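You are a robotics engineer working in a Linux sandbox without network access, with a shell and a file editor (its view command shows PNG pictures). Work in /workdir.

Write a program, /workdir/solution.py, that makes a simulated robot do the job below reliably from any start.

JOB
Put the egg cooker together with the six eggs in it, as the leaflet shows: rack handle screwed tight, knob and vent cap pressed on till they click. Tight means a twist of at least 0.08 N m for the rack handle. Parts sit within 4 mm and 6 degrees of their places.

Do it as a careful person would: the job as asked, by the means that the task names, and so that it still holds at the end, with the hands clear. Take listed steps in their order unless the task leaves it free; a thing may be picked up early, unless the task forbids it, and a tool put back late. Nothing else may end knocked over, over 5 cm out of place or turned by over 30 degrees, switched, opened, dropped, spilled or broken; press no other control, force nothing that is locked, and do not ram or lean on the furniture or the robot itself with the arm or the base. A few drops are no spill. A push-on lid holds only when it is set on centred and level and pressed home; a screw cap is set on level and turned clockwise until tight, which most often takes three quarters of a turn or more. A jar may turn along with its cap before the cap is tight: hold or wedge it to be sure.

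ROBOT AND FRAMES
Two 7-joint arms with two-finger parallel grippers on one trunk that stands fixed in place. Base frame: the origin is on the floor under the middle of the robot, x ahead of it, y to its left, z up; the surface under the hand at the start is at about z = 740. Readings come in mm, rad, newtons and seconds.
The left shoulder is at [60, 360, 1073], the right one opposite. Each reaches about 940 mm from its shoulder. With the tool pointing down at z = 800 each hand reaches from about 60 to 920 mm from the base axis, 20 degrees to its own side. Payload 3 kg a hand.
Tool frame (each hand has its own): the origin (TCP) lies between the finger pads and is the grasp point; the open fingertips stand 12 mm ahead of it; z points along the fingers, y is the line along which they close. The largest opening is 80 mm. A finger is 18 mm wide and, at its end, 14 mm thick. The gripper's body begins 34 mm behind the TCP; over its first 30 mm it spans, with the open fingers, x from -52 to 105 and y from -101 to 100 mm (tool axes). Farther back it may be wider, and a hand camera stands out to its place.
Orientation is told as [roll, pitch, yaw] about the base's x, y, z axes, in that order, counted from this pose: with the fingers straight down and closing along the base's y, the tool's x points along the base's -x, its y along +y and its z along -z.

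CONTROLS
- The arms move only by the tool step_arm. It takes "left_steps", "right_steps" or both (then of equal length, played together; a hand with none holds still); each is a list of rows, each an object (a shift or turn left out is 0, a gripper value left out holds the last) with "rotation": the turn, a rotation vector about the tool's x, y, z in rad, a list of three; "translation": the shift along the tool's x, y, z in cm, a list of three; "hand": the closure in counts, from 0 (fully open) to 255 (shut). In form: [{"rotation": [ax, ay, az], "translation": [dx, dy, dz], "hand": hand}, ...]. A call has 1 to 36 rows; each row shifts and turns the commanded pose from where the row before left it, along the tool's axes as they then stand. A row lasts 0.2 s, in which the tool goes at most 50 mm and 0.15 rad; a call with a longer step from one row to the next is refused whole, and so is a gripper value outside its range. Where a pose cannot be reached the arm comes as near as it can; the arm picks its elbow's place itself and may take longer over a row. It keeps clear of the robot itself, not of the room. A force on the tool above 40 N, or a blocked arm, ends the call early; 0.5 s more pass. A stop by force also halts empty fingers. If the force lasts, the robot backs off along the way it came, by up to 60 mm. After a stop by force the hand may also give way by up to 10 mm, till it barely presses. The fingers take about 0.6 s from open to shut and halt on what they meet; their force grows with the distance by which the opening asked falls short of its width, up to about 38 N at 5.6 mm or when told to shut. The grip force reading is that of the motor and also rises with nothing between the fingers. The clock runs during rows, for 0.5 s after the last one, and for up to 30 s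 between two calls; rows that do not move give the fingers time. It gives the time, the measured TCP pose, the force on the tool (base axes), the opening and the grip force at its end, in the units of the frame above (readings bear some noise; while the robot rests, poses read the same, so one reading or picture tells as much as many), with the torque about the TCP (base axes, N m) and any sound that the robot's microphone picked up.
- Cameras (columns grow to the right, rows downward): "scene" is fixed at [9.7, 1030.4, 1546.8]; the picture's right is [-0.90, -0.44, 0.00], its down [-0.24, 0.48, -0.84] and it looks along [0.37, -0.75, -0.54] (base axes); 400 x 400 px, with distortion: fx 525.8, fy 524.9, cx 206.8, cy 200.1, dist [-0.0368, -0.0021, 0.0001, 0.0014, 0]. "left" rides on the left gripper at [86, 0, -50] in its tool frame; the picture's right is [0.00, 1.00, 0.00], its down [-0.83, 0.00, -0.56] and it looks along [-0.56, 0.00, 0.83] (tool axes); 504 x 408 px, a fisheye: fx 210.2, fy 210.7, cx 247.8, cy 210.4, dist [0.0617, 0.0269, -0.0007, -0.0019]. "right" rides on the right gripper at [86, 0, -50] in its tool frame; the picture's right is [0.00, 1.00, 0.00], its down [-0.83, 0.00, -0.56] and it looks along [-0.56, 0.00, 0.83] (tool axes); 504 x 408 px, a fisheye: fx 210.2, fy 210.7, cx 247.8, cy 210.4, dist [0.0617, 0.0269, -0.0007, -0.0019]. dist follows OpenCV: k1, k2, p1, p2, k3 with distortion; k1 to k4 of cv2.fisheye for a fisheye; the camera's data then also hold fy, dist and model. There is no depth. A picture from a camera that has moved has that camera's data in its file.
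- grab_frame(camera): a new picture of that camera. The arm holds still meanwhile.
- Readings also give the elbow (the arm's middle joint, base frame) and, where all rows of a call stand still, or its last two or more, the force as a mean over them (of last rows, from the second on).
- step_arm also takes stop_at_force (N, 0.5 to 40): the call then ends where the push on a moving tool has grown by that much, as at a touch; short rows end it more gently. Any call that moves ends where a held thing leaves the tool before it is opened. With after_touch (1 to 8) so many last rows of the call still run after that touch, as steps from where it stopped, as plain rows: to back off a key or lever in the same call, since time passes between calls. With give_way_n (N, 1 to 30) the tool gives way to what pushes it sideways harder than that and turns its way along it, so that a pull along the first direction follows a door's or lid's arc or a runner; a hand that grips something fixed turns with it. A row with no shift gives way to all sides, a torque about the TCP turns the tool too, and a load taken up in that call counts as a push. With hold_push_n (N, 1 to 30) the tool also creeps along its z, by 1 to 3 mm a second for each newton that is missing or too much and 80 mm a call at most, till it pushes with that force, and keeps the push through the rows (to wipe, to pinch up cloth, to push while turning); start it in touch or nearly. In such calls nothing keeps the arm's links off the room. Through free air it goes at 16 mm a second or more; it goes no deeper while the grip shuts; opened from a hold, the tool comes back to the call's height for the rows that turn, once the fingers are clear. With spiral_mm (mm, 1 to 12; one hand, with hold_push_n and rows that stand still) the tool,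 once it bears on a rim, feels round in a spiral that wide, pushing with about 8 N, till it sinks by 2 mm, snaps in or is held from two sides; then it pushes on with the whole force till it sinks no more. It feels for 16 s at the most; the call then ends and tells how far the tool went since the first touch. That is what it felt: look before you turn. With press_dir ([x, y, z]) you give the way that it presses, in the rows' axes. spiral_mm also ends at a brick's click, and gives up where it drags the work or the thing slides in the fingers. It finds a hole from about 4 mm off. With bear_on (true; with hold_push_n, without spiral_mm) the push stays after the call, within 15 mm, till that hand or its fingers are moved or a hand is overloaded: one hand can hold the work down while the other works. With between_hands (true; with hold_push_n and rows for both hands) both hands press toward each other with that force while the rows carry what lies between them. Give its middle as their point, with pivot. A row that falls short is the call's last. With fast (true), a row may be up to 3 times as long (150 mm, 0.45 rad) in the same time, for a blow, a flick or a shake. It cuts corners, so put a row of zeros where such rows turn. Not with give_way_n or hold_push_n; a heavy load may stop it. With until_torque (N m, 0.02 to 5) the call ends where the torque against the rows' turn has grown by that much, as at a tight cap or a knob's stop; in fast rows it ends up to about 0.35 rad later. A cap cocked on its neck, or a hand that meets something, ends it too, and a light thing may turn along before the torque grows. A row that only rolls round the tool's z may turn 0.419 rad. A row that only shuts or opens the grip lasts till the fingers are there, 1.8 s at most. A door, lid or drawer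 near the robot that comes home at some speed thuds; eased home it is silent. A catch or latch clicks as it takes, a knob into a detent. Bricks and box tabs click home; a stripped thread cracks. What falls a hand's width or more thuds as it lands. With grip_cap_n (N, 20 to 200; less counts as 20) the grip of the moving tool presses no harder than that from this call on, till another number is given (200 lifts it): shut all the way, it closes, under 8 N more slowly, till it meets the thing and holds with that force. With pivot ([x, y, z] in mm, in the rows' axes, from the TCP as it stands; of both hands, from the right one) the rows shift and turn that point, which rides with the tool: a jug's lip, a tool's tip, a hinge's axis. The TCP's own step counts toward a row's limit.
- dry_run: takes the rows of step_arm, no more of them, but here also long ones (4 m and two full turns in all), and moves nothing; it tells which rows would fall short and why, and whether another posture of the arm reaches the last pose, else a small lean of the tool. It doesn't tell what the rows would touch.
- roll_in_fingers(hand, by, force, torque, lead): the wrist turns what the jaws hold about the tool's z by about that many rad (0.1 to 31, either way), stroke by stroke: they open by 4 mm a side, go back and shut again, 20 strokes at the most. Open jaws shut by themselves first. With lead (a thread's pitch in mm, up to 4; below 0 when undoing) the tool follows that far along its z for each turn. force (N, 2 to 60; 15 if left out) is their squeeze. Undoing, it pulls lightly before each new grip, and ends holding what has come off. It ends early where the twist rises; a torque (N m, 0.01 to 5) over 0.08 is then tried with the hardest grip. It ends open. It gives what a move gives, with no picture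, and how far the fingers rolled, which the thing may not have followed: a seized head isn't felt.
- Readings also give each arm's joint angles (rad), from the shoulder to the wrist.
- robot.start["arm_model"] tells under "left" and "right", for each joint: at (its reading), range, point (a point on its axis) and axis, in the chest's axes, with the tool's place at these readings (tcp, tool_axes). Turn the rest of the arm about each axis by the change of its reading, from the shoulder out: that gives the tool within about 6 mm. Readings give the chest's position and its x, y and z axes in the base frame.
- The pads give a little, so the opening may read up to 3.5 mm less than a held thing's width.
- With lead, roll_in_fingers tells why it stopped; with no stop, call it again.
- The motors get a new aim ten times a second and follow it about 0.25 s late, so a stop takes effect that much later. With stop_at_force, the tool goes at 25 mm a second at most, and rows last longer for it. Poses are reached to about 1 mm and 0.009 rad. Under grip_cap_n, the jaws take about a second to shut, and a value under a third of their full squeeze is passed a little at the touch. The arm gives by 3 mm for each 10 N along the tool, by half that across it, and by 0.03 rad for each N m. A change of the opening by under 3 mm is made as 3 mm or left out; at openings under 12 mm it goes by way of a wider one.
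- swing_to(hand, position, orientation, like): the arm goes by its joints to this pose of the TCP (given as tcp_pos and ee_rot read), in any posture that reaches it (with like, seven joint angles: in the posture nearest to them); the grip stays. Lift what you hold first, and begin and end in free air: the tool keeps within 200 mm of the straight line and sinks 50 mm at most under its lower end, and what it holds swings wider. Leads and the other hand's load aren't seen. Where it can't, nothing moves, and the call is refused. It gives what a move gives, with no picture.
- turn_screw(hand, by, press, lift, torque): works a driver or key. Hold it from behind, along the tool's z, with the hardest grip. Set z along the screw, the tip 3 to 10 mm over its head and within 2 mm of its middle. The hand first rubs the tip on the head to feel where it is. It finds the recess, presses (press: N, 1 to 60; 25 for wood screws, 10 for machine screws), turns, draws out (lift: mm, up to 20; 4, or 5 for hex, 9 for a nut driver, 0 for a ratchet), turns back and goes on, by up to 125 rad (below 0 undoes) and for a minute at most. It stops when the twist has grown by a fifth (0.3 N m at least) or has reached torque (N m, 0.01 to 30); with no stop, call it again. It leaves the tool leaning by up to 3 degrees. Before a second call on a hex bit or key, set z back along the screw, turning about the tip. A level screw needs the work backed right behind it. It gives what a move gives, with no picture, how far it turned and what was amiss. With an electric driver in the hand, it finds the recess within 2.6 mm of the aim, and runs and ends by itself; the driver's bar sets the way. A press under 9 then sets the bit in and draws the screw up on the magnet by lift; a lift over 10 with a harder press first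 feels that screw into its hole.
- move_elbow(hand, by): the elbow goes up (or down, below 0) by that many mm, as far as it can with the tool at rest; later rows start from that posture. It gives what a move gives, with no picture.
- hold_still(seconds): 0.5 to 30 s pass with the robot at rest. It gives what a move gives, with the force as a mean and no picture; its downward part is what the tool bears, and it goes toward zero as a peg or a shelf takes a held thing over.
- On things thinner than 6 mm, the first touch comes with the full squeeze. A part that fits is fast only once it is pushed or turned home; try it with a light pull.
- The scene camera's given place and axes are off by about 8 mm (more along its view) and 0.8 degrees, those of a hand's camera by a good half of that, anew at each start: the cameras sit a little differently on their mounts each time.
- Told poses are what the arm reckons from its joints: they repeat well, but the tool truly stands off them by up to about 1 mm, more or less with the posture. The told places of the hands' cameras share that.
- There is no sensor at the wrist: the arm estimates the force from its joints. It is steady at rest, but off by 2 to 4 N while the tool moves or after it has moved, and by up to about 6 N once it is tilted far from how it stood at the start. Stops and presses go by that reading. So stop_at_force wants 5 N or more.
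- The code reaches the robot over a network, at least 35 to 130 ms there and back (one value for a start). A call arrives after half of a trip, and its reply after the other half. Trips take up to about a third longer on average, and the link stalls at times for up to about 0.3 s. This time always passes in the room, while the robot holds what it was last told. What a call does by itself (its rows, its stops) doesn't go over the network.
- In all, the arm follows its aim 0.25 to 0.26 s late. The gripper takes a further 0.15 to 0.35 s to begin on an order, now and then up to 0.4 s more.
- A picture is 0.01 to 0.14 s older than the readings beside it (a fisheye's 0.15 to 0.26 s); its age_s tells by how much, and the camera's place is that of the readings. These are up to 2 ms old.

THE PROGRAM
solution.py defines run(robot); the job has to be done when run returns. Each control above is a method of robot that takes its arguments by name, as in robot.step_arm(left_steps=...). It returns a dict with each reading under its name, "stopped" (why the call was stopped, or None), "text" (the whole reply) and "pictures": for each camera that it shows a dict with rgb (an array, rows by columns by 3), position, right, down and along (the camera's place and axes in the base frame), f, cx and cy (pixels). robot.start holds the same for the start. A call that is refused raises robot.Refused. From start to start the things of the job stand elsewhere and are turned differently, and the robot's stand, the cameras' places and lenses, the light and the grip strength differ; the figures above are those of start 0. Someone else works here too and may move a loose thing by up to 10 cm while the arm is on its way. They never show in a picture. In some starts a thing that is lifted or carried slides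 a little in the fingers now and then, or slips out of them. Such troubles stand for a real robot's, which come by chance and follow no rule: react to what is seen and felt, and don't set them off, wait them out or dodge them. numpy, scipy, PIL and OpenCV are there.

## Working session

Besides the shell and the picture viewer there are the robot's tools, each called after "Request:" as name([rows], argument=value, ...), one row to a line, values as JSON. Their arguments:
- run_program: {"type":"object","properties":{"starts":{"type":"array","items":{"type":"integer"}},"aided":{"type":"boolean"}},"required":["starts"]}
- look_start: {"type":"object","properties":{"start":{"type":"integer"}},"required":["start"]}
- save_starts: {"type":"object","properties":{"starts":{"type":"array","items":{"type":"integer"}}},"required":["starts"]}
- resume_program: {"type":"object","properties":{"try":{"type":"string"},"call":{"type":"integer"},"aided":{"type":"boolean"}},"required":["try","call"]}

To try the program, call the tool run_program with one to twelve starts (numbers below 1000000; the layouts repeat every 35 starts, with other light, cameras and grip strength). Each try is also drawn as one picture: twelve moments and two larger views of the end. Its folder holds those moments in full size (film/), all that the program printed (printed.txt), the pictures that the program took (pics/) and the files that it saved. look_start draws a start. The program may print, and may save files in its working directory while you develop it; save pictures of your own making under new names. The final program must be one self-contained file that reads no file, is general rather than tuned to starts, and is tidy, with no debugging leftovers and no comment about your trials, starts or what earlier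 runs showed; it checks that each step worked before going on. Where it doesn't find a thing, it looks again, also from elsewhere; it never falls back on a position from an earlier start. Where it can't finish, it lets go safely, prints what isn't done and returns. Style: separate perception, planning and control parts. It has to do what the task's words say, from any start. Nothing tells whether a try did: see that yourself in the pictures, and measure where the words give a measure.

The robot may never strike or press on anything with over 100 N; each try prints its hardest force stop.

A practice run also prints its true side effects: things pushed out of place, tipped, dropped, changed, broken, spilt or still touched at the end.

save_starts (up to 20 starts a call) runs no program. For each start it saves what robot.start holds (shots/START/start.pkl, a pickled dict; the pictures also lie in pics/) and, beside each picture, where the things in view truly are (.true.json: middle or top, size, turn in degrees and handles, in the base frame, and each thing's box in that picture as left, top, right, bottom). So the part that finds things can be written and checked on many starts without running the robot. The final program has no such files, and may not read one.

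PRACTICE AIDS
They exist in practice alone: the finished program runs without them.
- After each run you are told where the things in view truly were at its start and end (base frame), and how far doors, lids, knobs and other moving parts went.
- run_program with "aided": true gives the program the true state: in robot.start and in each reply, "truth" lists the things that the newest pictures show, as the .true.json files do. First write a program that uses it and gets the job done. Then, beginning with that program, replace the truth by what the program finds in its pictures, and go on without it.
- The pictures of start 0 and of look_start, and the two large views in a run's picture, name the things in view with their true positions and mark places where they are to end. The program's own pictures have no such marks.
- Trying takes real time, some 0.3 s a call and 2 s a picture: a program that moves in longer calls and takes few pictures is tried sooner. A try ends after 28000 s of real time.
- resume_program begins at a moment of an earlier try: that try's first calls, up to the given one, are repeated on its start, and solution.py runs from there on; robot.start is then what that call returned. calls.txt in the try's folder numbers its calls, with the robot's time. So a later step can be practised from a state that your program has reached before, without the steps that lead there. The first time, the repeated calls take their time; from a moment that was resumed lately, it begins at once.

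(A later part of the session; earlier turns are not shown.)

```bash
cd /workdir; cat src/e_kin.py src/f_plan.py src/f_plan2.py
```

```text
# =============================================================================
# Planning
# =============================================================================

FINGERS_DOWN = np.diag([-1.0, 1.0, -1.0])


def hand_turn(yaw, pitch=0.0):
    """Tool axes for fingers that point down, lean by pitch about their closing line, and are turned by yaw."""
    return about_z(yaw) @ turn([0, pitch, 0]) @ FINGERS_DOWN


class Kinematics:
    """One arm's joints, from the model that the robot tells."""

    def __init__(self, side, start):
        model = start["arm_model"][side]
        chest = Pose(start["chest position"], np.array(start["chest axes"]).T)
        self.sign = 1 if side == "left" else -1
        self.zero = np.array(model["at"])
        self.low, self.high = np.array(model["range"]).T
        self.points = chest.to_world(model["point"])
        self.axes = unit(np.array(model["axis"]) @ chest.R.T)
        self.tool = chest @ Pose(model["tcp"], np.array(model["tool_axes"]).T)
        self.shoulder = self.points[0]

    def forward(self, joints):
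        """The tool's pose and each joint's point and axis."""
        chain, points, axes = Pose(), [], []
        for point, axis, angle in zip(self.points, self.axes, joints - self.zero):
            points.append(chain.to_world(point))
            axes.append(chain.R @ axis)
            rotation = turn(axis * angle)
            chain = chain @ Pose(point - rotation @ point, rotation)
        return chain @ self.tool, np.array(points), np.array(axes)

    def bearing(self, point):
        return math.atan2(point[1] - self.shoulder[1], point[0] - self.shoulder[0])

    def split(self, pose):
        """The tool's lean as a rotation vector, and its yaw as the wrist has to count it."""
        lean = swing_between(-UP, pose.axis)
        yaw = Pose(R=lean.T @ pose.R @ FINGERS_DOWN).yaw
        middle = self.bearing(pose.p) - self.sign * math.pi / 4
        return turn_vector(lean), middle + wrap(yaw - middle)

    def between(self, start, end, shares, arc=False):
        """Poses on the way from start to end, straight or in an arc round the shoulder, as the wrist can turn."""
        (lean0, yaw0), (lean1, yaw1) = self.split(start), self.split(end)
        places = [start.p + s * (end.p - start.p) for s in shares]
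        if arc:
            sweep = self.bearing(end.p) - self.bearing(start.p)
            first, last = start.p - self.shoulder, about_z(-sweep) @ (end.p - self.shoulder)
            places = [self.shoulder + about_z(s * sweep) @ (first + s * (last - first)) for s in shares]
        return [Pose(place, turn(lean0 + s * (lean1 - lean0)) @ hand_turn(yaw0 + s * (yaw1 - yaw0)))
                for place, s in zip(places, shares)]

    def angle_between(self, start, end):
        (lean0, yaw0), (lean1, yaw1) = self.split(start), self.split(end)
        return math.hypot(np.linalg.norm(lean1 - lean0), yaw1 - yaw0)

    def reach(self, pose):
        """Joint angles for a pose that the arm can come to from fingers down by leaning the hand, or None."""
        lean, yaw = self.split(pose)
        count = 1 + int(np.linalg.norm(lean) / 0.45) if np.linalg.norm(lean) > 0.9 else 1
        joints = None
        for step in self.between(Pose(pose.p, hand_turn(yaw)), pose, np.arange(1, count + 1) / count):
            before, joints = joints, self.solve(step, joints)
            if joints is None or before is not None and np.abs(joints - before).max() > 0.8:
                return None
        return joints

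    def solve(self, pose, seed=None):
        """Joint angles with the elbow up that reach the pose well inside their ranges, or None."""
        if np.linalg.norm(pose.p - 207 * pose.axis - self.shoulder) > 800:
            return None
        if seed is None:
            bearing = self.bearing(pose.p - 207 * pose.axis)
            seed = [-self.sign * bearing, 0.3, 0, 2.0, 0, 0.85, self.sign * (self.split(pose)[1] - bearing)]
        joints = np.array(seed, float)
        for _ in range(30):
            tool, points, axes = self.forward(joints)
            error = np.concatenate([(pose.p - tool.p) / 300, cv2.Rodrigues(pose.R @ tool.R.T)[0].ravel(),
                                    [-0.3 * joints[2]]])
            if np.linalg.norm(error[:6]) < 2e-3 and abs(joints[2]) < 0.05:
                inside = np.minimum(joints - self.low, self.high - joints)
                return joints if inside.min() > 0.1 and inside[6] > 0.25 and joints[3] > 0.68 else None
            slopes = np.vstack([np.cross(axes, tool.p - points).T / 300, axes.T, 0.3 * np.eye(7)[2]])
            step = np.linalg.solve(slopes.T @ slopes + 1e-3 * np.eye(7), slopes.T @ error)
            joints += step * min(1, 0.5 / np.abs(step).max())
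        return None

    def balls(self, joints):
        """Centres and radii of balls that enclose the wrist and the forearm."""
        tool, points, axes = self.forward(joints)
        elbow, wrist = points[3], points[4]
        centres = [tool.p - 150 * tool.axis, tool.p - 207 * tool.axis, tool.p - 250 * tool.axis,
                   wrist - 45 * axes[5], wrist + 45 * axes[5]]
        centres += [wrist + s * (elbow - wrist) for s in (0.2, 0.4, 0.6, 0.8, 1.0)]
        return np.array(centres), np.array([58, 58, 55, 68, 68, 85, 80, 80, 80, 85])


class Terrain:
    """A map of how high things stand on the table: what is over the map can be reached from above."""

    CELL, CORNER, SIZE = 1.5, np.array([60.0, -750.0]), (800, 1000)
    MARGINS = (0, 1.5, 3, 4.5, 6, 9, 12, 18)
    CLUTTER_HEIGHT = 20.0

    def __init__(self, parts, clutter=None, widest=18):
        heights = np.full(self.SIZE, -1e3, np.float32)
        if clutter is not None:
            heights[clutter] = TABLE + self.CLUTTER_HEIGHT
        for part in parts:
            skin = part.pose.to_world(part.shape.fine_skin)
            np.maximum.at(heights.ravel(), self.cell_of(skin), skin[:, 2].astype(np.float32))
        self.heights, self.grown = heights, {}
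        for margin in (m for m in self.MARGINS if m <= widest):
            disc = cv2.getStructuringElement(cv2.MORPH_ELLIPSE, (2 * round(margin / self.CELL) + 1,) * 2)
            self.grown[margin] = np.maximum(cv2.dilate(heights, disc) + margin / 2, TABLE + 2).ravel()

    @classmethod
    def cell_of(cls, points):
        rows, columns = (np.clip(((points[..., k] - cls.CORNER[k]) / cls.CELL + 0.5).astype(int), 0, cls.SIZE[k] - 1)
                         for k in (0, 1))
        return rows * cls.SIZE[1] + columns

    @classmethod
    def distances(cls, free):
        """For each cell, how far it is to the nearest cell that isn't free."""
        return cv2.distanceTransform(free.astype(np.uint8), cv2.DIST_L2, 5).ravel() * cls.CELL

    def clearance(self, points):
        """For each set of points, the widest margin that it keeps from everything; -1 if it touches."""
        cells, result = self.cell_of(points), np.full(len(points), -1.0)
        left = np.arange(len(points))
        for margin, heights in self.grown.items():
            left = left[(points[left, :, 2] >= heights[cells[left]]).all(1)]
            result[left] = margin
        return result

    def lack(self, points, margin=18):
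        """By how much the points have to be raised to keep the margin."""
        return (self.grown[margin][self.cell_of(points)] - points[..., 2]).max()


BODY_SKIN = np.concatenate([solid.surface(8.0) for solid in HAND_BODY])
WRIST_SKIN = Lathe([(150, -270), (150, -200), (60, -160), (60, -106)]).surface(25.0)
BALL_SKIN = unit(Lathe([(4, -9), (8, -6), (10, 0)]).surface(2.5) - 0.5 * UP)


def hand_skin(opening):
    return np.concatenate([BODY_SKIN, *(solid.surface(4.0) for solid in finger_solids(opening))])


class Grip:
    """How a shape is taken: across its axis at one of the heights, or by its two ends."""

    def __init__(self, heights, depths, width, force=200, by_ends=False):
        self.heights, self.width, self.force, self.by_ends = heights, width, force, by_ends
        self.depths = depths  # how far ahead of the tool's centre the pads may meet it
        self.wide, self.loose = width + 11, width + 6  # openings for taking it and for letting it go

    def families(self, shape):
        """Poses of the hand in the part's frame, with their firmness, in groups that are alike for the part."""
        if self.by_ends:
            leans = [turn([side * roll, 0, 0]) for side in (-1, 1) for roll in np.radians((80, 85, 90, 95, 100))]
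        else:
            leans = [turn([0, lean, 0]) for lean in np.radians(range(-20, 21, 10) if shape.symmetry
                                                               else range(-150, 151, 10))]
        yaws = np.radians(np.arange(0, 360, 10))
        for lean, height, depth in itertools.product(leans, self.heights, self.depths):
            firmness = -0.15 * (depth + height - self.heights[0]) - 4 * self.by_ends
            for family in yaws[::3, None] if shape.symmetry else [yaws]:
                yield firmness, [Pose(UP * height, about_z(yaw) @ lean @ FINGERS_DOWN) @ Pose(-UP * depth)
                                 for yaw in family]


GRIPS = {
    KNOB: Grip((9, 12), (3, 6, 8), 27.7),
    BEAKER: Grip((56, 60), (0, 5), 33, force=20),
    RACK: Grip((31,), (3, 6), 15.6),
    HANDLE: Grip((37,), (0, 3, 6, 8), 27.4),
    EGG: Grip((27,), (0, 3, 6), 42.6, force=20),
    TIER: Grip((106,), (0, 4), 15.6),
    CUP: Grip((25, 28), (4, 7, 9), 56, force=20),
    LID: Grip((61,), (2, 5), 23.6),
    CAP: Grip((7, 9.5), (5, 8), 23.4),
}
END_GRIPS = {HANDLE: Grip((22,), (3, 6), 44.5, by_ends=True), EGG: Grip((28,), (0, 4), 56, force=20, by_ends=True)}


class Stop:
    """A pose of the hand at a part, and what speaks for it."""

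    def __init__(self, hand, part_pose, grip, clearance):
        self.hand, self.part_pose, self.grip, self.clearance = hand, part_pose, grip, clearance
        lean = math.acos(np.clip(-hand.axis[2], -1, 1))
        self.merit = 10 * (1 - math.exp(-clearance / 4)) - 3 * lean - 6 * abs(hand.R[2, 1])

    @property
    def grasp(self):
        """The hand's pose in the part's frame."""
        return self.part_pose.inverse() @ self.hand


class Move:
    """A plan for taking a part and setting it down."""

    def __init__(self, part, arm, pick, place, merit):
        self.part, self.arm, self.pick, self.place, self.merit = part, arm, pick, place, merit
        self.clearance = min(pick.clearance, place.clearance)
        self.seat = None  # none where the part is only moved on the table


class Planner:
    """Chooses the arm and the hand's poses for taking a part and for setting it down.

    Where a method takes arms, they come as a map from each arm to a bonus for using it.
    """

    def __init__(self, part, others, clutter):
        self.part = part
        self.terrain = Terrain(others, clutter)
        self._own = {}

    def stops(self, grasps, poses, grip, taking):
        """Those of the grasps, each of the part at the pose beside it, in which the hand touches nothing."""
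        opening, most_lean = (grip.wide, math.radians(55)) if taking else (grip.loose, math.radians(95))
        hands = ((pose @ grasp, pose) for grasp, pose in zip(grasps, poses))
        usable = [(hand, pose) for hand, pose in hands
                  if -hand.axis[2] > math.cos(most_lean) and abs(hand.R[2, 1]) < 0.45]
        if not usable:
            return []
        skin = hand_skin(opening)
        points = np.array([hand.to_world(skin) for hand, _ in usable], np.float32)
        return [Stop(hand, pose, grip, clearance)
                for (hand, pose), clearance, cloud in zip(usable, self.terrain.clearance(points), points)
                if clearance > 0 and self._passes_part(cloud, pose)]

    def _passes_part(self, points, pose):
        """Whether the points can come straight down to where they are, past the part at the pose."""
        heading = pose.yaw if self.part.shape.symmetry else math.atan2(pose.axis[1], pose.axis[0])
        centred = Pose([600, 0, TABLE + 100]) @ Pose.flat(*pose.p, heading).inverse()
        key = tuple(np.round(centred.R @ pose.axis * 40))
        if key not in self._own:
            self._own[key] = Terrain([Part(self.part.shape, centred @ pose)], widest=1.5)
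        return self._own[key].lack(centred.to_world(points), 1.5) <= 0

    def best(self, kinematics, stops, near=None):
        """The best of the stops that the arm reaches without touching anything, and its merit."""
        def merit(stop):
            yaw = kinematics.split(stop.hand)[1]
            usual = kinematics.bearing(stop.hand.p) if near is None else kinematics.split(near)[1]
            reach = np.linalg.norm((stop.hand.p - kinematics.shoulder)[:2])
            return stop.merit - 0.4 * abs(yaw - usual) - (max(0, abs(reach - 530) - 100) / 120) ** 2

        for value, stop in sorted(((merit(stop), stop) for stop in stops), key=lambda pair: -pair[0]):
            joints = kinematics.reach(stop.hand)
            if joints is not None and kinematics.solve(stop.hand.raised(70), joints) is not None:
                centres, radii = kinematics.balls(joints)
                if self.terrain.lack(centres[:, None] + radii[:, None, None] * BALL_SKIN, 6) <= 0:
                    return value, stop
        return -math.inf, None

    def picks(self, grips):
        """Groups of stops that take the part, each with its firmness."""
        for grip in grips:
            for firmness, grasps in grip.families(self.part.shape):
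                stops = self.stops(grasps, itertools.repeat(self.part.pose), grip, taking=True)
                if stops:
                    yield firmness, stops

    def places(self, grasp, grip, goal):
        """Stops that set the part down at the goal, turned in any way that leaves it looking the same."""
        turns = np.arange(0, 2 * math.pi - 1e-6, self.part.shape.symmetry or math.pi / 18)
        return self.stops(itertools.repeat(grasp), [goal @ Pose(R=about_z(a)) for a in turns], grip, taking=False)

    def transfer(self, arms, goal):
        """The best move that takes the part to the goal, or None."""
        options = []
        for firmness, picks in self.picks([GRIPS[self.part.shape]]):
            places = self.places(picks[0].grasp, picks[0].grip, goal)
            if places:
                bound = firmness + max(s.merit for s in picks) + max(s.merit for s in places)
                options.append((bound, firmness, picks, places))
        best = None
        for bound, firmness, picks, places in sorted(options, key=lambda option: -option[0]):
            for arm, bonus in arms.items():
                if best is None or bound + bonus > best.merit:
                    first, pick = self.best(arm.kinematics, picks)
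                    second, place = self.best(arm.kinematics, places, pick.hand) if pick else (first, None)
                    merit = firmness + bonus + first + second
                    if place and (best is None or merit > best.merit):
                        best = Move(self.part, arm, pick, place, merit)
        return best

    def any_picks(self, arms):
        """For each arm that can take the part in some way, the merit of its best way, the arm and the stop."""
        picks = []
        for firmness, stops in self.picks(grips[self.part.shape] for grips in (GRIPS, END_GRIPS)
                                          if self.part.shape in grips):
            for stop in stops:
                stop.merit += firmness
            picks += stops
        bests = [(*self.best(arm.kinematics, picks), arm) for arm in arms]
        return sorted(((value + arms[arm], arm, stop) for value, stop, arm in bests if stop), key=lambda b: -b[0])

    def open_spots(self, table, away_from=None, count=6):
        """Open places of the table for the part as it lies, the best first: for each, its poses there."""
        part = self.part
        footprint = part.pose.to_world(part.shape.skin[::1 + len(part.shape.skin) // 500]) - part.middle
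        inland, bare, low = (Terrain.distances(free) for free in
                             (table, self.terrain.heights < TABLE, self.terrain.heights < TABLE + 25))
        spots = np.mgrid[280:780:15, -450:451:15, 0:1].reshape(3, -1).T
        effort = (np.linalg.norm((spots - part.middle)[:, :2], axis=1) / 25
                  + np.maximum(np.linalg.norm(np.abs(spots) - (0, 200, 0), axis=1) - 620, 0) / 2)
        turns = [about_z(yaw) for yaw in np.radians(range(0, 360, 30))]
        merits = []
        for R in turns:
            points = spots[:, None] + footprint @ R.T
            cells = Terrain.cell_of(points)
            merit = np.minimum(low[cells].min(1), 100) - effort
            if away_from is not None:
                merit += 2 * np.minimum(np.linalg.norm((points - away_from.middle)[..., :2], axis=2).min(1), 130)
            merits.append(np.where((inland[cells].min(1) > 15) & (bare[cells].min(1) > 12), merit, -np.inf))
        merits, best = np.array(merits), np.max(merits, 0)
        rest = part.shape.resting(min(part.shape.tilts, key=lambda tilt: abs(tilt - part.pose.tilt)))
        rise = UP * (TABLE + rest.to_world(part.shape.middle)[2])
        for _ in range(count):
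            index = np.argmax(best)
            if best[index] > -np.inf:
                yield [part.pose.turned(R, part.middle).shifted(spots[index] + rise - part.middle)
                       for R, merit in zip(turns, merits[:, index]) if merit > best[index] - 15]
            best[np.linalg.norm(spots - spots[index], axis=1) < 70] = -np.inf

    def shifts(self, arms, table, away_from=None):
        """Moves that take the part, as it lies, to open places of the table, the best first."""
        picks = self.any_picks(arms)
        for poses in self.open_spots(table, away_from) if picks else ():
            for first, arm, pick in picks:
                places = self.stops(itertools.repeat(pick.grasp), poses, pick.grip, taking=False)
                second, place = self.best(arm.kinematics, places, pick.hand)
                if place and place.clearance >= 4.5:
                    yield Move(self.part, arm, pick, place, first + second)
                    break


def route(kinematics, start, end, skin, terrain):
    """Poses that lead up from start, over everything on the way, and down to end; skin rides with the tool."""
    count = 2 + int(np.linalg.norm(end.p - start.p) / 20 + kinematics.angle_between(start, end) / 0.15)
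    shares = np.linspace(0, 1, count)
    level = 12 + max(pose.p[2] + terrain.lack(pose.to_world(skin))
                     for pose in kinematics.between(start, end, shares, arc=True))
    return start.raised(max(0, level - start.p[2])), end.raised(max(0, level - end.p[2]))


class Seat:
    """Where a part belongs: on the part of which other seat, and at which point of it."""

    def __init__(self, shape, on=None, point=(0, 0, 0), entry=0, press=0):
        self.shape, self.on, self.local = shape, on, Pose(point)
        self.entry = entry  # height over the seat at which the part meets the rim or the pin
        self.press = press  # force that makes it click home
        self.part = None
        self.done = False  # the part is in it, and fast if it has to be

    @property
    def goal(self):
        return (self.on.part.pose if self.on.part else self.on.goal) @ self.local

    def holds(self, part, tolerance=(4.0, 0.11)):
        """Whether the part, as it was measured, sits right."""
        right = Part(self.shape, self.shape.alike_near(self.goal, part.pose))
        return np.linalg.norm(part.middle - right.middle) < tolerance[0] and part.pose.angle_to(right.pose) < tolerance[1]


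def leaflet_steps():
    """The seats in the leaflet's order."""
    base = Seat(BASE)
    rack, tier = Seat(RACK, base, (0, 0, 40), 16), Seat(TIER, base, (0, 0, 47.8), 9)
    lid = Seat(LID, tier, (0, 0, 87.7), 8)
    return [base, Seat(KNOB, base, (*SHAFT, 29.5), 10, press=24), Seat(BEAKER, base, (*WELL, 14), 14),
            rack, Seat(HANDLE, rack, (0, 0, 41), 11), *(Seat(EGG, rack, (*hole, 5), 6) for hole in EGG_HOLES),
            tier, *(Seat(CUP, tier, (*hole, 74), 13) for hole in CUP_HOLES),
            lid, Seat(CAP, lid, (0, 0, 70.5), 7, press=24)]


class Strategy:
    """Chooses what to move next: the part whose turn it is, or first one that has to make room."""

    ROOMY, CRAMPED = 3.0, 1.5  # clearances of the hand that are wanted, and that will do

    def __init__(self, scene, seats):
        self.scene, self.seats = scene, seats
        self.within_reach = []  # loose parts that the growing cooker won't wall in
        self.shifted = []

    def next_move(self, arms):
        """The next move, or None if there is no way."""
        seats = [seat for seat in self.seats if not seat.part]
        seats = [seat for seat in seats if seat.shape is seats[0].shape]
        parts = [part for part in self.scene.loose() if part.shape is seats[0].shape]
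        move = self._rescue(arms, seats[0].shape) or self._direct(arms, parts, seats, self.scene.clutter)
        if move is None or move.seat and move.clearance < self.ROOMY:
            needs = (self.ROOMY,) if move else (self.ROOMY, self.CRAMPED)
            ways = (self._make_room(arms, part, seats[0].goal, need) for need in needs for part in parts)
            move = next(filter(None, ways), None) or move or self._direct(arms, parts, seats, None)
        if move and not move.seat:
            self.shifted.append(move.part)
        return move

    def _planner(self, part, others=None):
        return Planner(part, self.scene.others(part) if others is None else others, self.scene.clutter)

    def _direct(self, arms, parts, seats, clutter):
        """The best move of one of the parts into one of the seats; what lies on its side goes first."""
        planners = [Planner(part, self.scene.others(part), clutter) for part in parts]
        moves = []
        for seat in seats:
            for move in filter(None, (planner.transfer(arms, seat.goal) for planner in planners)):
                move.seat = seat
                moves.append(move)
            if any(move.clearance >= self.ROOMY for move in moves):
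                break
        return max(moves, default=None,
                   key=lambda move: (move.clearance >= self.ROOMY, move.part.pose.tilt > 0.5, move.merit))

    def _shifts(self, arms, part, away_from=None):
        if self.shifted.count(part) >= 2:
            return ()
        return self._planner(part).shifts(arms, self.scene.table, away_from)

    def _make_room(self, arms, part, goal, need):
        """A shift of the part, or of a neighbour, after which it can go to the goal with the needed clearance."""
        def clears(mover, pose):
            """Whether it can with the mover at the pose, or gone if that is None."""
            moved = [Part(mover.shape, pose)] if pose else []
            subject, extra = (moved[0], []) if mover is part else (part, moved)
            move = self._planner(subject, self.scene.others(part, mover) + extra).transfer(arms, goal)
            return move is not None and move.clearance >= need

        neighbours = [other for other in self.scene.loose() if other is not part
                      and np.linalg.norm((other.middle - part.middle)[:2]) < 130 + other.shape.radius]
        neighbours.sort(key=lambda other: (other.shape is EGG, np.linalg.norm(other.middle - part.middle)))
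        for mover in [part, *neighbours]:
            if mover is part or clears(mover, None):
                for move in self._shifts(arms, mover, None if mover is part else part):
                    if move.clearance >= need and clears(mover, move.place.part_pose):
                        return move
        return None

    def _rescue(self, arms, due):
        """A shift of a part that would be walled in by the time its turn comes."""
        for part in self.scene.loose():
            if part in self.within_reach or part.shape.symmetry or part.shape is due:
                continue
            last = max(i for i, seat in enumerate(self.seats) if seat.shape is part.shape)
            coming = [Part(seat.shape, seat.goal) for seat in self.seats[:last] if not seat.part]
            gone = [other for other in self.scene.loose() if any(other.shape is new.shape for new in coming)]
            world = self.scene.others(part, *gone) + coming

            def room(pose):
                picks = self._planner(Part(part.shape, pose), world).any_picks(arms)
                return max((pick.clearance for _, _, pick in picks), default=0)

            left = room(part.pose)
            if left >= self.ROOMY:
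                self.within_reach.append(part)
                continue
            for move in self._shifts(arms, part):
                if move.clearance > left and room(move.place.part_pose) >= self.ROOMY:
                    return move
        return None
```

```bash
cd /workdir; cat src/g_ctl.py src/h_job.py
```

```text
# =============================================================================
# Control
# =============================================================================

class Trouble(Exception):
    """A step went otherwise than planned; the job looks again and tries anew."""


class Arm:
    """Moves one arm and keeps its newest readings."""

    FULL_OPENING = 80.2

    def __init__(self, robot, side):
        self.robot, self.side = robot, side
        self.kinematics = Kinematics(side, robot.start)
        self.mount = Mount()
        self.reply = robot.start
        self.rest = Pose([400, 520 * self.kinematics.sign, TABLE + 340], FINGERS_DOWN)

    def _reading(self, name):
        return self.reply[f"{self.side}_{name}"]

    @property
    def pose(self):
        return Pose(self._reading("tcp_pos"),
                    Rotation.from_euler("xyz", self._reading("ee_rot")).as_matrix() @ FINGERS_DOWN)

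    @property
    def opening(self):
        return self._reading("width")

    @property
    def joints(self):
        return np.array(self._reading("joint angles"))

    def call(self, control, **arguments):
        try:
            self.reply = getattr(self.robot, control)(**arguments)
        except self.robot.Refused as refusal:
            raise Trouble(f"the {self.side} arm refused a move: {refusal}") from refusal
        return self.reply

    def play(self, rows, **options):
        """Runs rows of step_arm; tells why they were stopped, or None."""
        for first in range(0, len(rows), 36):
            stopped = self.call("step_arm", **{f"{self.side}_steps": rows[first:first + 36]}, **options)["stopped"]
            if stopped:
                return stopped
        return None

    def rows(self, start, end, stride, arc=False):
        """Rows that lead from one pose to another, with at most stride mm in each."""
        way = [pose.p for pose in self.kinematics.between(start, end, np.linspace(0, 1, 9), arc)]
        length = 8 * np.linalg.norm(np.diff(way, axis=0), axis=1).max()
        count = math.ceil(max(length / stride, self.kinematics.angle_between(start, end) / 0.135, 1))
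        poses = [start] + self.kinematics.between(start, end, np.arange(1, count + 1) / count, arc)
        steps = [a.inverse() @ b for a, b in zip(poses, poses[1:])]
        return [{"translation": (step.p / 10).tolist(), "rotation": turn_vector(step.R).tolist()} for step in steps]

    def miss(self, pose):
        return np.linalg.norm(self.pose.p - pose.p)

    def height_over(self, pose):
        return self.pose.p[2] - pose.p[2]

    def counts(self, opening):
        return int(np.clip(round(255 * (1 - opening / self.FULL_OPENING)), 0, 255))

    def move(self, pose, stride=20, **options):
        """Goes straight to the pose and comes to rest; tells why it was stopped, or None."""
        return self.play(self.rows(self.pose, pose, stride) + [{}], **options)

    def hop(self, up, over, end, stride, opening=None):
        """Goes up, across and down; the fingers go to the opening on the way across."""
        rise = self.rows(self.pose, up, 25) + [{}] if self.miss(up) > 1 else []
        across = self.rows(up, over, stride, arc=True)
        if opening is not None:
            across[0]["hand"] = self.counts(opening)
        fall = [{}] + self.rows(over, end, 25) if over.p[2] - end.p[2] > 1 else []
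        stopped = self.play(rise + across + fall + [{}])
        if not stopped and 2 < self.miss(end) < 15:
            stopped = self.move(end)
        if stopped or self.miss(end) > 5:
            raise Trouble(stopped or f"the {self.side} arm fell short")

    def settle(self, pose):
        """Corrects what the last move has left of the way to the pose."""
        for _ in range(3):
            if self.miss(pose) < 0.7 or self.move(pose):
                return

    def feel_to(self, pose, stride, force):
        """Goes to the pose unless something is in the way; tells whether it got there."""
        for _ in range(3):
            before = self.pose
            if not self.move(pose, stride, stop_at_force=force):
                return True
            if self.miss(before) < 2:
                break
        return False

    def touch_down(self, pose):
        """Goes down slowly till it meets something, which it expects at the pose; tells how high over that it is."""
        for _ in range(2):
            self.move(pose.raised(-5), 1.5, stop_at_force=5)
            if self.height_over(pose) < 2:
                break
        return self.height_over(pose)

    def press(self, force, spiral=None):
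        """Pushes straight down, feeling round for a hole first if a spiral is given; tells whether it clicked."""
        options = {"spiral_mm": spiral} if spiral else {}
        self.play([{}] * 6, hold_push_n=force, press_dir=(self.pose.R.T @ -UP).tolist(), **options)
        return any(sound in str(self.reply.get("heard")) for sound in ("snap", "click"))

    def roll(self, angle, torque):
        """Screws what is between the fingers; tells how far they rolled and whether the torque was reached."""
        reply = self.call("roll_in_fingers", hand=self.side, by=angle, force=15, torque=torque,
                          lead=math.copysign(1.0, angle))
        return abs(reply["fingers rolled"]), "torque" in str(reply["stopped"])

    def tidy_elbow(self):
        """Brings an elbow that has drifted aside back up, where the planning takes it to be."""
        if abs(self.joints[2]) > 0.5:
            self.call("move_elbow", hand=self.side, by=100)

    def set_opening(self, opening, **options):
        self.play([{"hand": self.counts(opening)}], **options)

    def look(self):
        picture = self.robot.grab_frame(camera=self.side)["pictures"][self.side]
        return View(picture, self.pose, self.opening, self.mount)


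# =============================================================================
# The job
# =============================================================================

CAMERA = np.array([86.0, 0.0, -50.0])  # in the tool's axes

# Where the left hand's camera surveys the table from: x, y, height, yaw and pitch in degrees.
SURVEY = [(360, 340, 340, 0, 15), (660, 340, 385, -70, 15), (630, 120, 385, -10, 8),
          (520, 230, 385, -150, 10), (360, 70, 340, 40, 15)]
TIGHT = 0.15  # N m, for the rack handle


def camera_at(place, yaw, pitch):
    """The hand's pose that puts its camera at the place."""
    R = hand_turn(yaw, pitch)
    return Pose(np.asarray(place, float) - R @ CAMERA, R)


class Load:
    """A part between the fingers."""

    def __init__(self, part, pick, hand):
        self.part, self.grip, self.origin = part, pick.grip, part.pose
        self.in_hand = hand.inverse() @ part.pose
        self.in_hand.p[1] -= self.in_hand.to_world(UP * self.grip.heights[0])[1]


class Job:
    def __init__(self, robot):
        self.arms = [Arm(robot, "left"), Arm(robot, "right")]
        self.scene = Scene()
        self.seats = leaflet_steps()
        self.strategy = Strategy(self.scene, self.seats)
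        self.load = None
        self.doubted = None  # a part that the last close look failed to show

    # -- getting about

    def travel(self, pose, opening=None):
        """Takes the working hand, with what it holds, over everything to the pose."""
        arm, load = self.arm, self.load
        skins = [hand_skin(arm.opening), hand_skin(opening or arm.opening), WRIST_SKIN]
        if load:
            skins.append(load.in_hand.to_world(load.part.shape.skin))
        terrain = Terrain(self.scene.others(load and load.part))
        up, over = route(arm.kinematics, arm.pose, pose, np.concatenate(skins), terrain)
        arm.hop(up, over, pose, 36 if load else 48, opening)

    def use(self, arm):
        """Makes the arm the working one; the other gets out of the way."""
        for other in self.arms:
            if other is not arm and other.miss(other.rest) > 20:
                self.arm = other
                self.travel(other.rest)
        self.arm = arm

    # -- finding things

    def overview(self, shift=0):
        """Pictures of the whole table, from both hands."""
        views = []
        for arm in self.arms:
            self.use(arm)
            sign = arm.kinematics.sign
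            for x, y, height, yaw, pitch in SURVEY:
                place = (x - shift, sign * (y + shift), TABLE + height)
                self.travel(camera_at(place, math.radians(sign * yaw), math.radians(pitch)), 80)
                views.append(arm.look())
        return views

    def look_closer(self, place, height=270):
        """Two pictures of a place from above, from different sides."""
        self.use(min(self.arms, key=lambda arm: abs(np.linalg.norm((place - arm.kinematics.shoulder)[:2]) - 450)
                     - 100 * (arm is self.arm)))
        kinematics, views = self.arm.kinematics, []
        terrain = Terrain(self.scene.parts)
        for side in (-0.8, 0.8):
            yaw = kinematics.bearing(place) + side
            for back in range(80, 320, 30):
                pose = camera_at(place * (1, 1, 0) + UP * (TABLE + height) - about_z(yaw)[:, 0] * back, yaw, 0.1)
                pose = pose.raised(max(0, 25 + terrain.lack(pose.to_world(hand_skin(80)))))
                if kinematics.reach(pose) is not None:
                    self.travel(pose, 80)
                    views.append(self.arm.look())
                    break
        return views

    def find_missing(self, views):
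        """Adds missing parts that the pictures show, with a closer look where they leave a doubt."""
        hints = self.scene.complete(views, SURE)
        for hint in hints:
            views += self.look_closer(hint)
        if hints:
            self.scene.complete(views, LIKELY)

    def survey(self):
        """Finds all parts, and learns the cameras' mounts and where the table is free."""
        scene, views = self.scene, []
        for shift in (0, 40):
            views += self.overview(shift)
            scene.calibrate(views)
            if scene.parts:
                scene.add_leaflet(views)
                self.find_missing(views)
            if not scene.missing():
                break
        if not scene.of(BASE):
            raise Trouble("the cooker's base is nowhere to be seen")
        fit(views, scene.parts, [on_table(part.shape, 2) for part in scene.parts], spans=(2, 2), calibrate=True)
        cells = np.dstack(np.mgrid[:Terrain.SIZE[0]:2, :Terrain.SIZE[1]:2]) * Terrain.CELL + Terrain.CORNER
        scene.table, scene.clutter = (np.kron(mask, np.ones((2, 2), bool))
                                      for mask in map_table(views, scene.parts, cells))
        self.seats[0].part, self.seats[0].done = scene.of(BASE)[0], True

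    def look_again(self, place):
        """Brings the scene up to date round a place, and farther off if something is missing then."""
        for look in (lambda: self.look_closer(place), self.overview):
            views = look()
            self.scene.review(views)
            self.find_missing(views)
            if not self.scene.missing():
                break

    # -- taking

    def reach_for(self, part, pick):
        """Brings the open fingers round the part, with a last look just before they get there."""
        arm = self.arm
        top = part.pose.to_world(part.shape.skin)[:, 2].max()
        tips = pick.hand.to_world(hand_skin(pick.grip.wide))[:, 2].min()
        self.travel(pick.hand.raised(top + 10 - tips), pick.grip.wide)
        arm.tidy_elbow()
        seen = self.scene.locate([arm.look()], part, sliding(part.shape, 3, 0.3))
        found_anew = self.doubted and self.doubted.shape is part.shape and \
            np.linalg.norm(self.doubted.middle - part.middle) < 4
        self.doubted = None
        if not seen and not found_anew:
            self.doubted = Part(part.shape, part.pose)
            raise Trouble(f"the {part.shape.name} isn't where it was")
        hand = part.shape.alike_near(part.pose, pick.part_pose) @ pick.grasp
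        if np.linalg.norm(hand.p - pick.hand.p) > max(pick.clearance, 4):
            raise Trouble(f"the {part.shape.name} has shifted")
        arm.settle(hand.raised(top + 6 - tips))
        if not arm.feel_to(hand, 5, 8):
            arm.move(arm.pose.raised(30))
            raise Trouble(f"the hand met something on its way to the {part.shape.name}")

    def take(self, part, pick):
        arm, grip = self.arm, pick.grip
        self.reach_for(part, pick)
        arm.set_opening(0, grip_cap_n=grip.force)
        if abs(arm.opening - grip.width + 1) > 3.5:
            self.open_and_rise(max(grip.wide, arm.opening + 8))
            raise Trouble(f"the fingers missed the {part.shape.name}")
        self.load = Load(part, pick, arm.pose)
        arm.move(arm.pose.raised(15), 5)
        self.check_hold()

    def check_hold(self):
        if self.arm.opening < self.load.grip.width - 8:
            part, self.load = self.load.part, None
            self.scene.parts.remove(part)
            raise Trouble(f"the {part.shape.name} slipped out of the fingers")

    # -- setting down

    def measure_load(self, view):
        """Sees how the held part lies in the fingers now."""
        load, axes = self.load, view.hand.R
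        load.part.pose = view.hand @ load.in_hand
        slide = doubt((1.5, 0.5, 1.5), (0.01, 0.06, 0.02), axes)
        if not self.scene.locate([view], load.part, slide, 0):
            self.scene.locate([view], load.part, 3 * slide, 12, axes.T[::2])
        load.in_hand = view.hand.inverse() @ load.part.pose

    def aim(self, place, seat=None):
        """Holds the part just over the place, looks, and tells the hand's pose that sets it down there."""
        arm, load, part = self.arm, self.load, self.load.part
        entry = seat.entry if seat else 0
        # An egg has to pass the head of the rack handle.
        aside = seat.goal.R @ unit(seat.local.p * (1, 1, 0)) * 6 if seat and part.shape is EGG else 0
        for _ in range(2):
            self.travel(place.hand.raised(entry + 25).shifted(aside))
            self.check_hold()
            view = arm.look()
            self.measure_load(view)
            if seat and self.scene.locate([view], seat.on.part, sliding(seat.on.shape, 1.5, 0.5), 5) is False:
                log('  carrier not seen')  #DEV
            goal = seat.goal if seat else place.part_pose
            hand = part.shape.alike_near(goal, part.pose) @ load.in_hand.inverse()
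            if np.linalg.norm(hand.p - place.hand.p) < 4 and hand.angle_to(place.hand) < 0.08:
                break
            planner = Planner(part, self.scene.others(part), self.scene.clutter)
            _, place = planner.best(arm.kinematics, planner.places(load.in_hand.inverse(), load.grip, goal), hand)
            log('  replanned', place and place.clearance)  #DEV
            if place is None:
                raise Trouble(f"the {part.shape.name} can't be set down as it lies in the fingers")
            hand = place.hand
        arm.move(hand.raised(entry + 6), 10)
        arm.settle(hand.raised(entry + 6))
        return hand

    def open_and_rise(self, opening):
        self.arm.set_opening(min(opening, 80))
        self.arm.move(self.arm.pose.raised(20), 5)
        self.arm.move(self.arm.pose.raised(25))

    def let_go(self):
        """Opens the fingers and rises; tells whether the part is seen where it was set down."""
        load, self.load = self.load, None
        load.part.pose = self.arm.pose @ load.in_hand
        self.open_and_rise(load.grip.loose)
        return self.scene.locate([self.arm.look()], load.part, doubt(1.5, 0.04), 0)

    def set_aside(self, place):
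        """Sets the held part down on the table."""
        part = self.load.part
        height = self.arm.touch_down(self.aim(place))
        log('  touch', round(height, 1))  #DEV
        self.check_hold()
        seen = self.let_go()
        part.pose = part.shape.settled(part.pose, place.part_pose)
        if not seen:
            raise Trouble(f"the {part.shape.name} didn't stay where it was set down")

    def insert(self, seat, place):
        """Brings the held part into its seat; tells whether it clicked."""
        arm = self.arm
        for attempt in range(3):
            hand = self.aim(place, seat)
            height, clicked = arm.touch_down(hand), False
            log('  touch', round(height, 1))  #DEV
            if seat.press or seat.shape is HANDLE or attempt and height > seat.entry / 2:
                clicked = arm.press(seat.press or 8, spiral=3 + attempt)
                log('  pressed', clicked, (arm.pose.p - hand.p).round(1))  #DEV
            self.check_hold()
            if clicked or arm.height_over(hand) < seat.entry / 2:
                return clicked or seat.press > 0 and arm.press(30)
        raise Trouble(f"the {seat.shape.name} doesn't go into its seat")

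    def fill(self, seat, place):
        part = self.load.part
        clicked = self.insert(seat, place)
        seen = self.let_go()
        log('SEATED', seat.shape.name, seen, seat.goal.to_local(part.middle).round(1) - part.shape.middle, round(np.degrees((seat.goal.inverse() @ part.pose).tilt), 1), 'q3', self.arm.joints[2])  #DEV
        if not clicked and not (seen and seat.holds(part, (6, 0.11) if seat.shape is HANDLE else (4, 0.11))):
            self.scene.locate(self.look_closer(part.middle, part.middle[2] - TABLE + 150), part, doubt(2, 0.06), 4)
            if not seat.holds(part):
                raise Trouble(f"the {part.shape.name} doesn't sit right")
        seat.part, part.on = part, seat.on.part
        seat.done = clicked or not (seat.press or seat.shape is HANDLE)

    # -- making fast

    def over_axis(self, part, height):
        """The hand's pose with the fingers straight down on the part's axis, and the wrist in mid range."""
        kinematics = self.arm.kinematics
        return Pose(part.pose.to_world(UP * height),
                    hand_turn(kinematics.bearing(part.pose.p) - kinematics.sign * math.pi / 4))

    def push_home(self, seat):
        """Presses a part that hasn't clicked yet from above, with shut fingers."""
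        arm, part = self.arm, seat.part
        hand = self.over_axis(part, part.shape.height + 12)
        self.travel(hand.raised(10), 1)
        arm.touch_down(hand)
        clicked = arm.press(30)
        sunk = arm.height_over(self.over_axis(Part(seat.shape, seat.goal), part.shape.height + 12)) < 1.5
        arm.move(arm.pose.raised(30))
        if not clicked and not sunk:
            raise Trouble(f"the {part.shape.name} doesn't click home")

    def screw(self, seat):
        """Turns the handle till it is tight; one that binds at once is undone and begun anew."""
        arm, part = self.arm, seat.part
        self.scene.move(part, seat.goal.raised(3))
        self.reach_for(part, Stop(self.over_axis(part, 37), part.pose, GRIPS[HANDLE], 6))
        for _ in range(4):
            rolled, tight = arm.roll(28, TIGHT)
            log('  roll', rolled, tight, arm.pose.p, arm.reply.get('heard'))  #DEV
            if tight and rolled > 4:
                break
            if tight:
                arm.roll(-6, 2 * TIGHT)
        self.open_and_rise(GRIPS[HANDLE].wide)
        self.scene.move(part, seat.goal)
        view = arm.look()
        for carrier in (seat.on.on.part, seat.on.part):
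            self.scene.locate([view], carrier, sliding(carrier.shape, 3), 6)
        arm.tidy_elbow()
        if not tight or not self.scene.locate([view], part, doubt(1.5, 0.03), 0):
            raise Trouble("the rack handle doesn't get tight")

    # -- the order of work

    def step(self):
        """Does the next thing that is to be done."""
        seat = next(seat for seat in self.seats if not seat.done)
        if seat.part:
            (self.screw if seat.shape is HANDLE else self.push_home)(seat)
            seat.done = True
            return
        move = self.strategy.next_move({arm: 1.0 * (arm is self.arm) for arm in self.arms})
        if move is None:
            raise Trouble(f"there is no way to bring the {seat.shape.name} to its seat")
        log('plan', move.part.shape.name, 'seat' if move.seat else 'SHIFT', move.arm.side, round(move.merit, 1), [(s.clearance, s.hand.p.round(), round(np.degrees(np.arccos(-s.hand.axis[2]))), round(np.degrees(move.arm.kinematics.split(s.hand)[1]))) for s in (move.pick, move.place)])  #DEV
        self.use(move.arm)
        self.take(move.part, move.pick)
        if move.seat:
            self.fill(move.seat, move.place)
        else:
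            self.set_aside(move.place)

    def put_back(self):
        """Frees the hand after a trouble: what it still holds goes back to where it came from."""
        if self.load:
            self.check_hold()
            load = self.load
            self.set_aside(Stop(load.origin @ load.in_hand.inverse(), load.origin, load.grip, 0))

    def work(self):
        """Goes through the steps; after a trouble it frees the hand, looks again and goes on."""
        self.survey()
        troubles, unsure = 0, None
        while not all(seat.done for seat in self.seats):
            try:
                if unsure is not None:
                    self.put_back()
                    self.look_again(unsure)
                    unsure = None
                self.step()
            except Trouble as trouble:
                log('TROUBLE', trouble)  #DEV
                troubles, unsure = troubles + 1, self.arm.pose.p
                if troubles > 12:
                    raise

    def withdraw(self):
        """Sets down what is still held and takes both hands out of the way."""
        for action in (self.put_back, lambda: self.use(None)):
            try:
                action()
            except Trouble as trouble:
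                print(f"While withdrawing: {trouble}.")


def run(robot):
    job = Job(robot)
    try:
        job.work()
    except Trouble as trouble:
        undone = dict.fromkeys(seat.shape.name for seat in job.seats[1:] if not seat.done)
        print(f"Stopped: {trouble}. Not done: {', '.join(undone)}.")
    job.withdraw()
```

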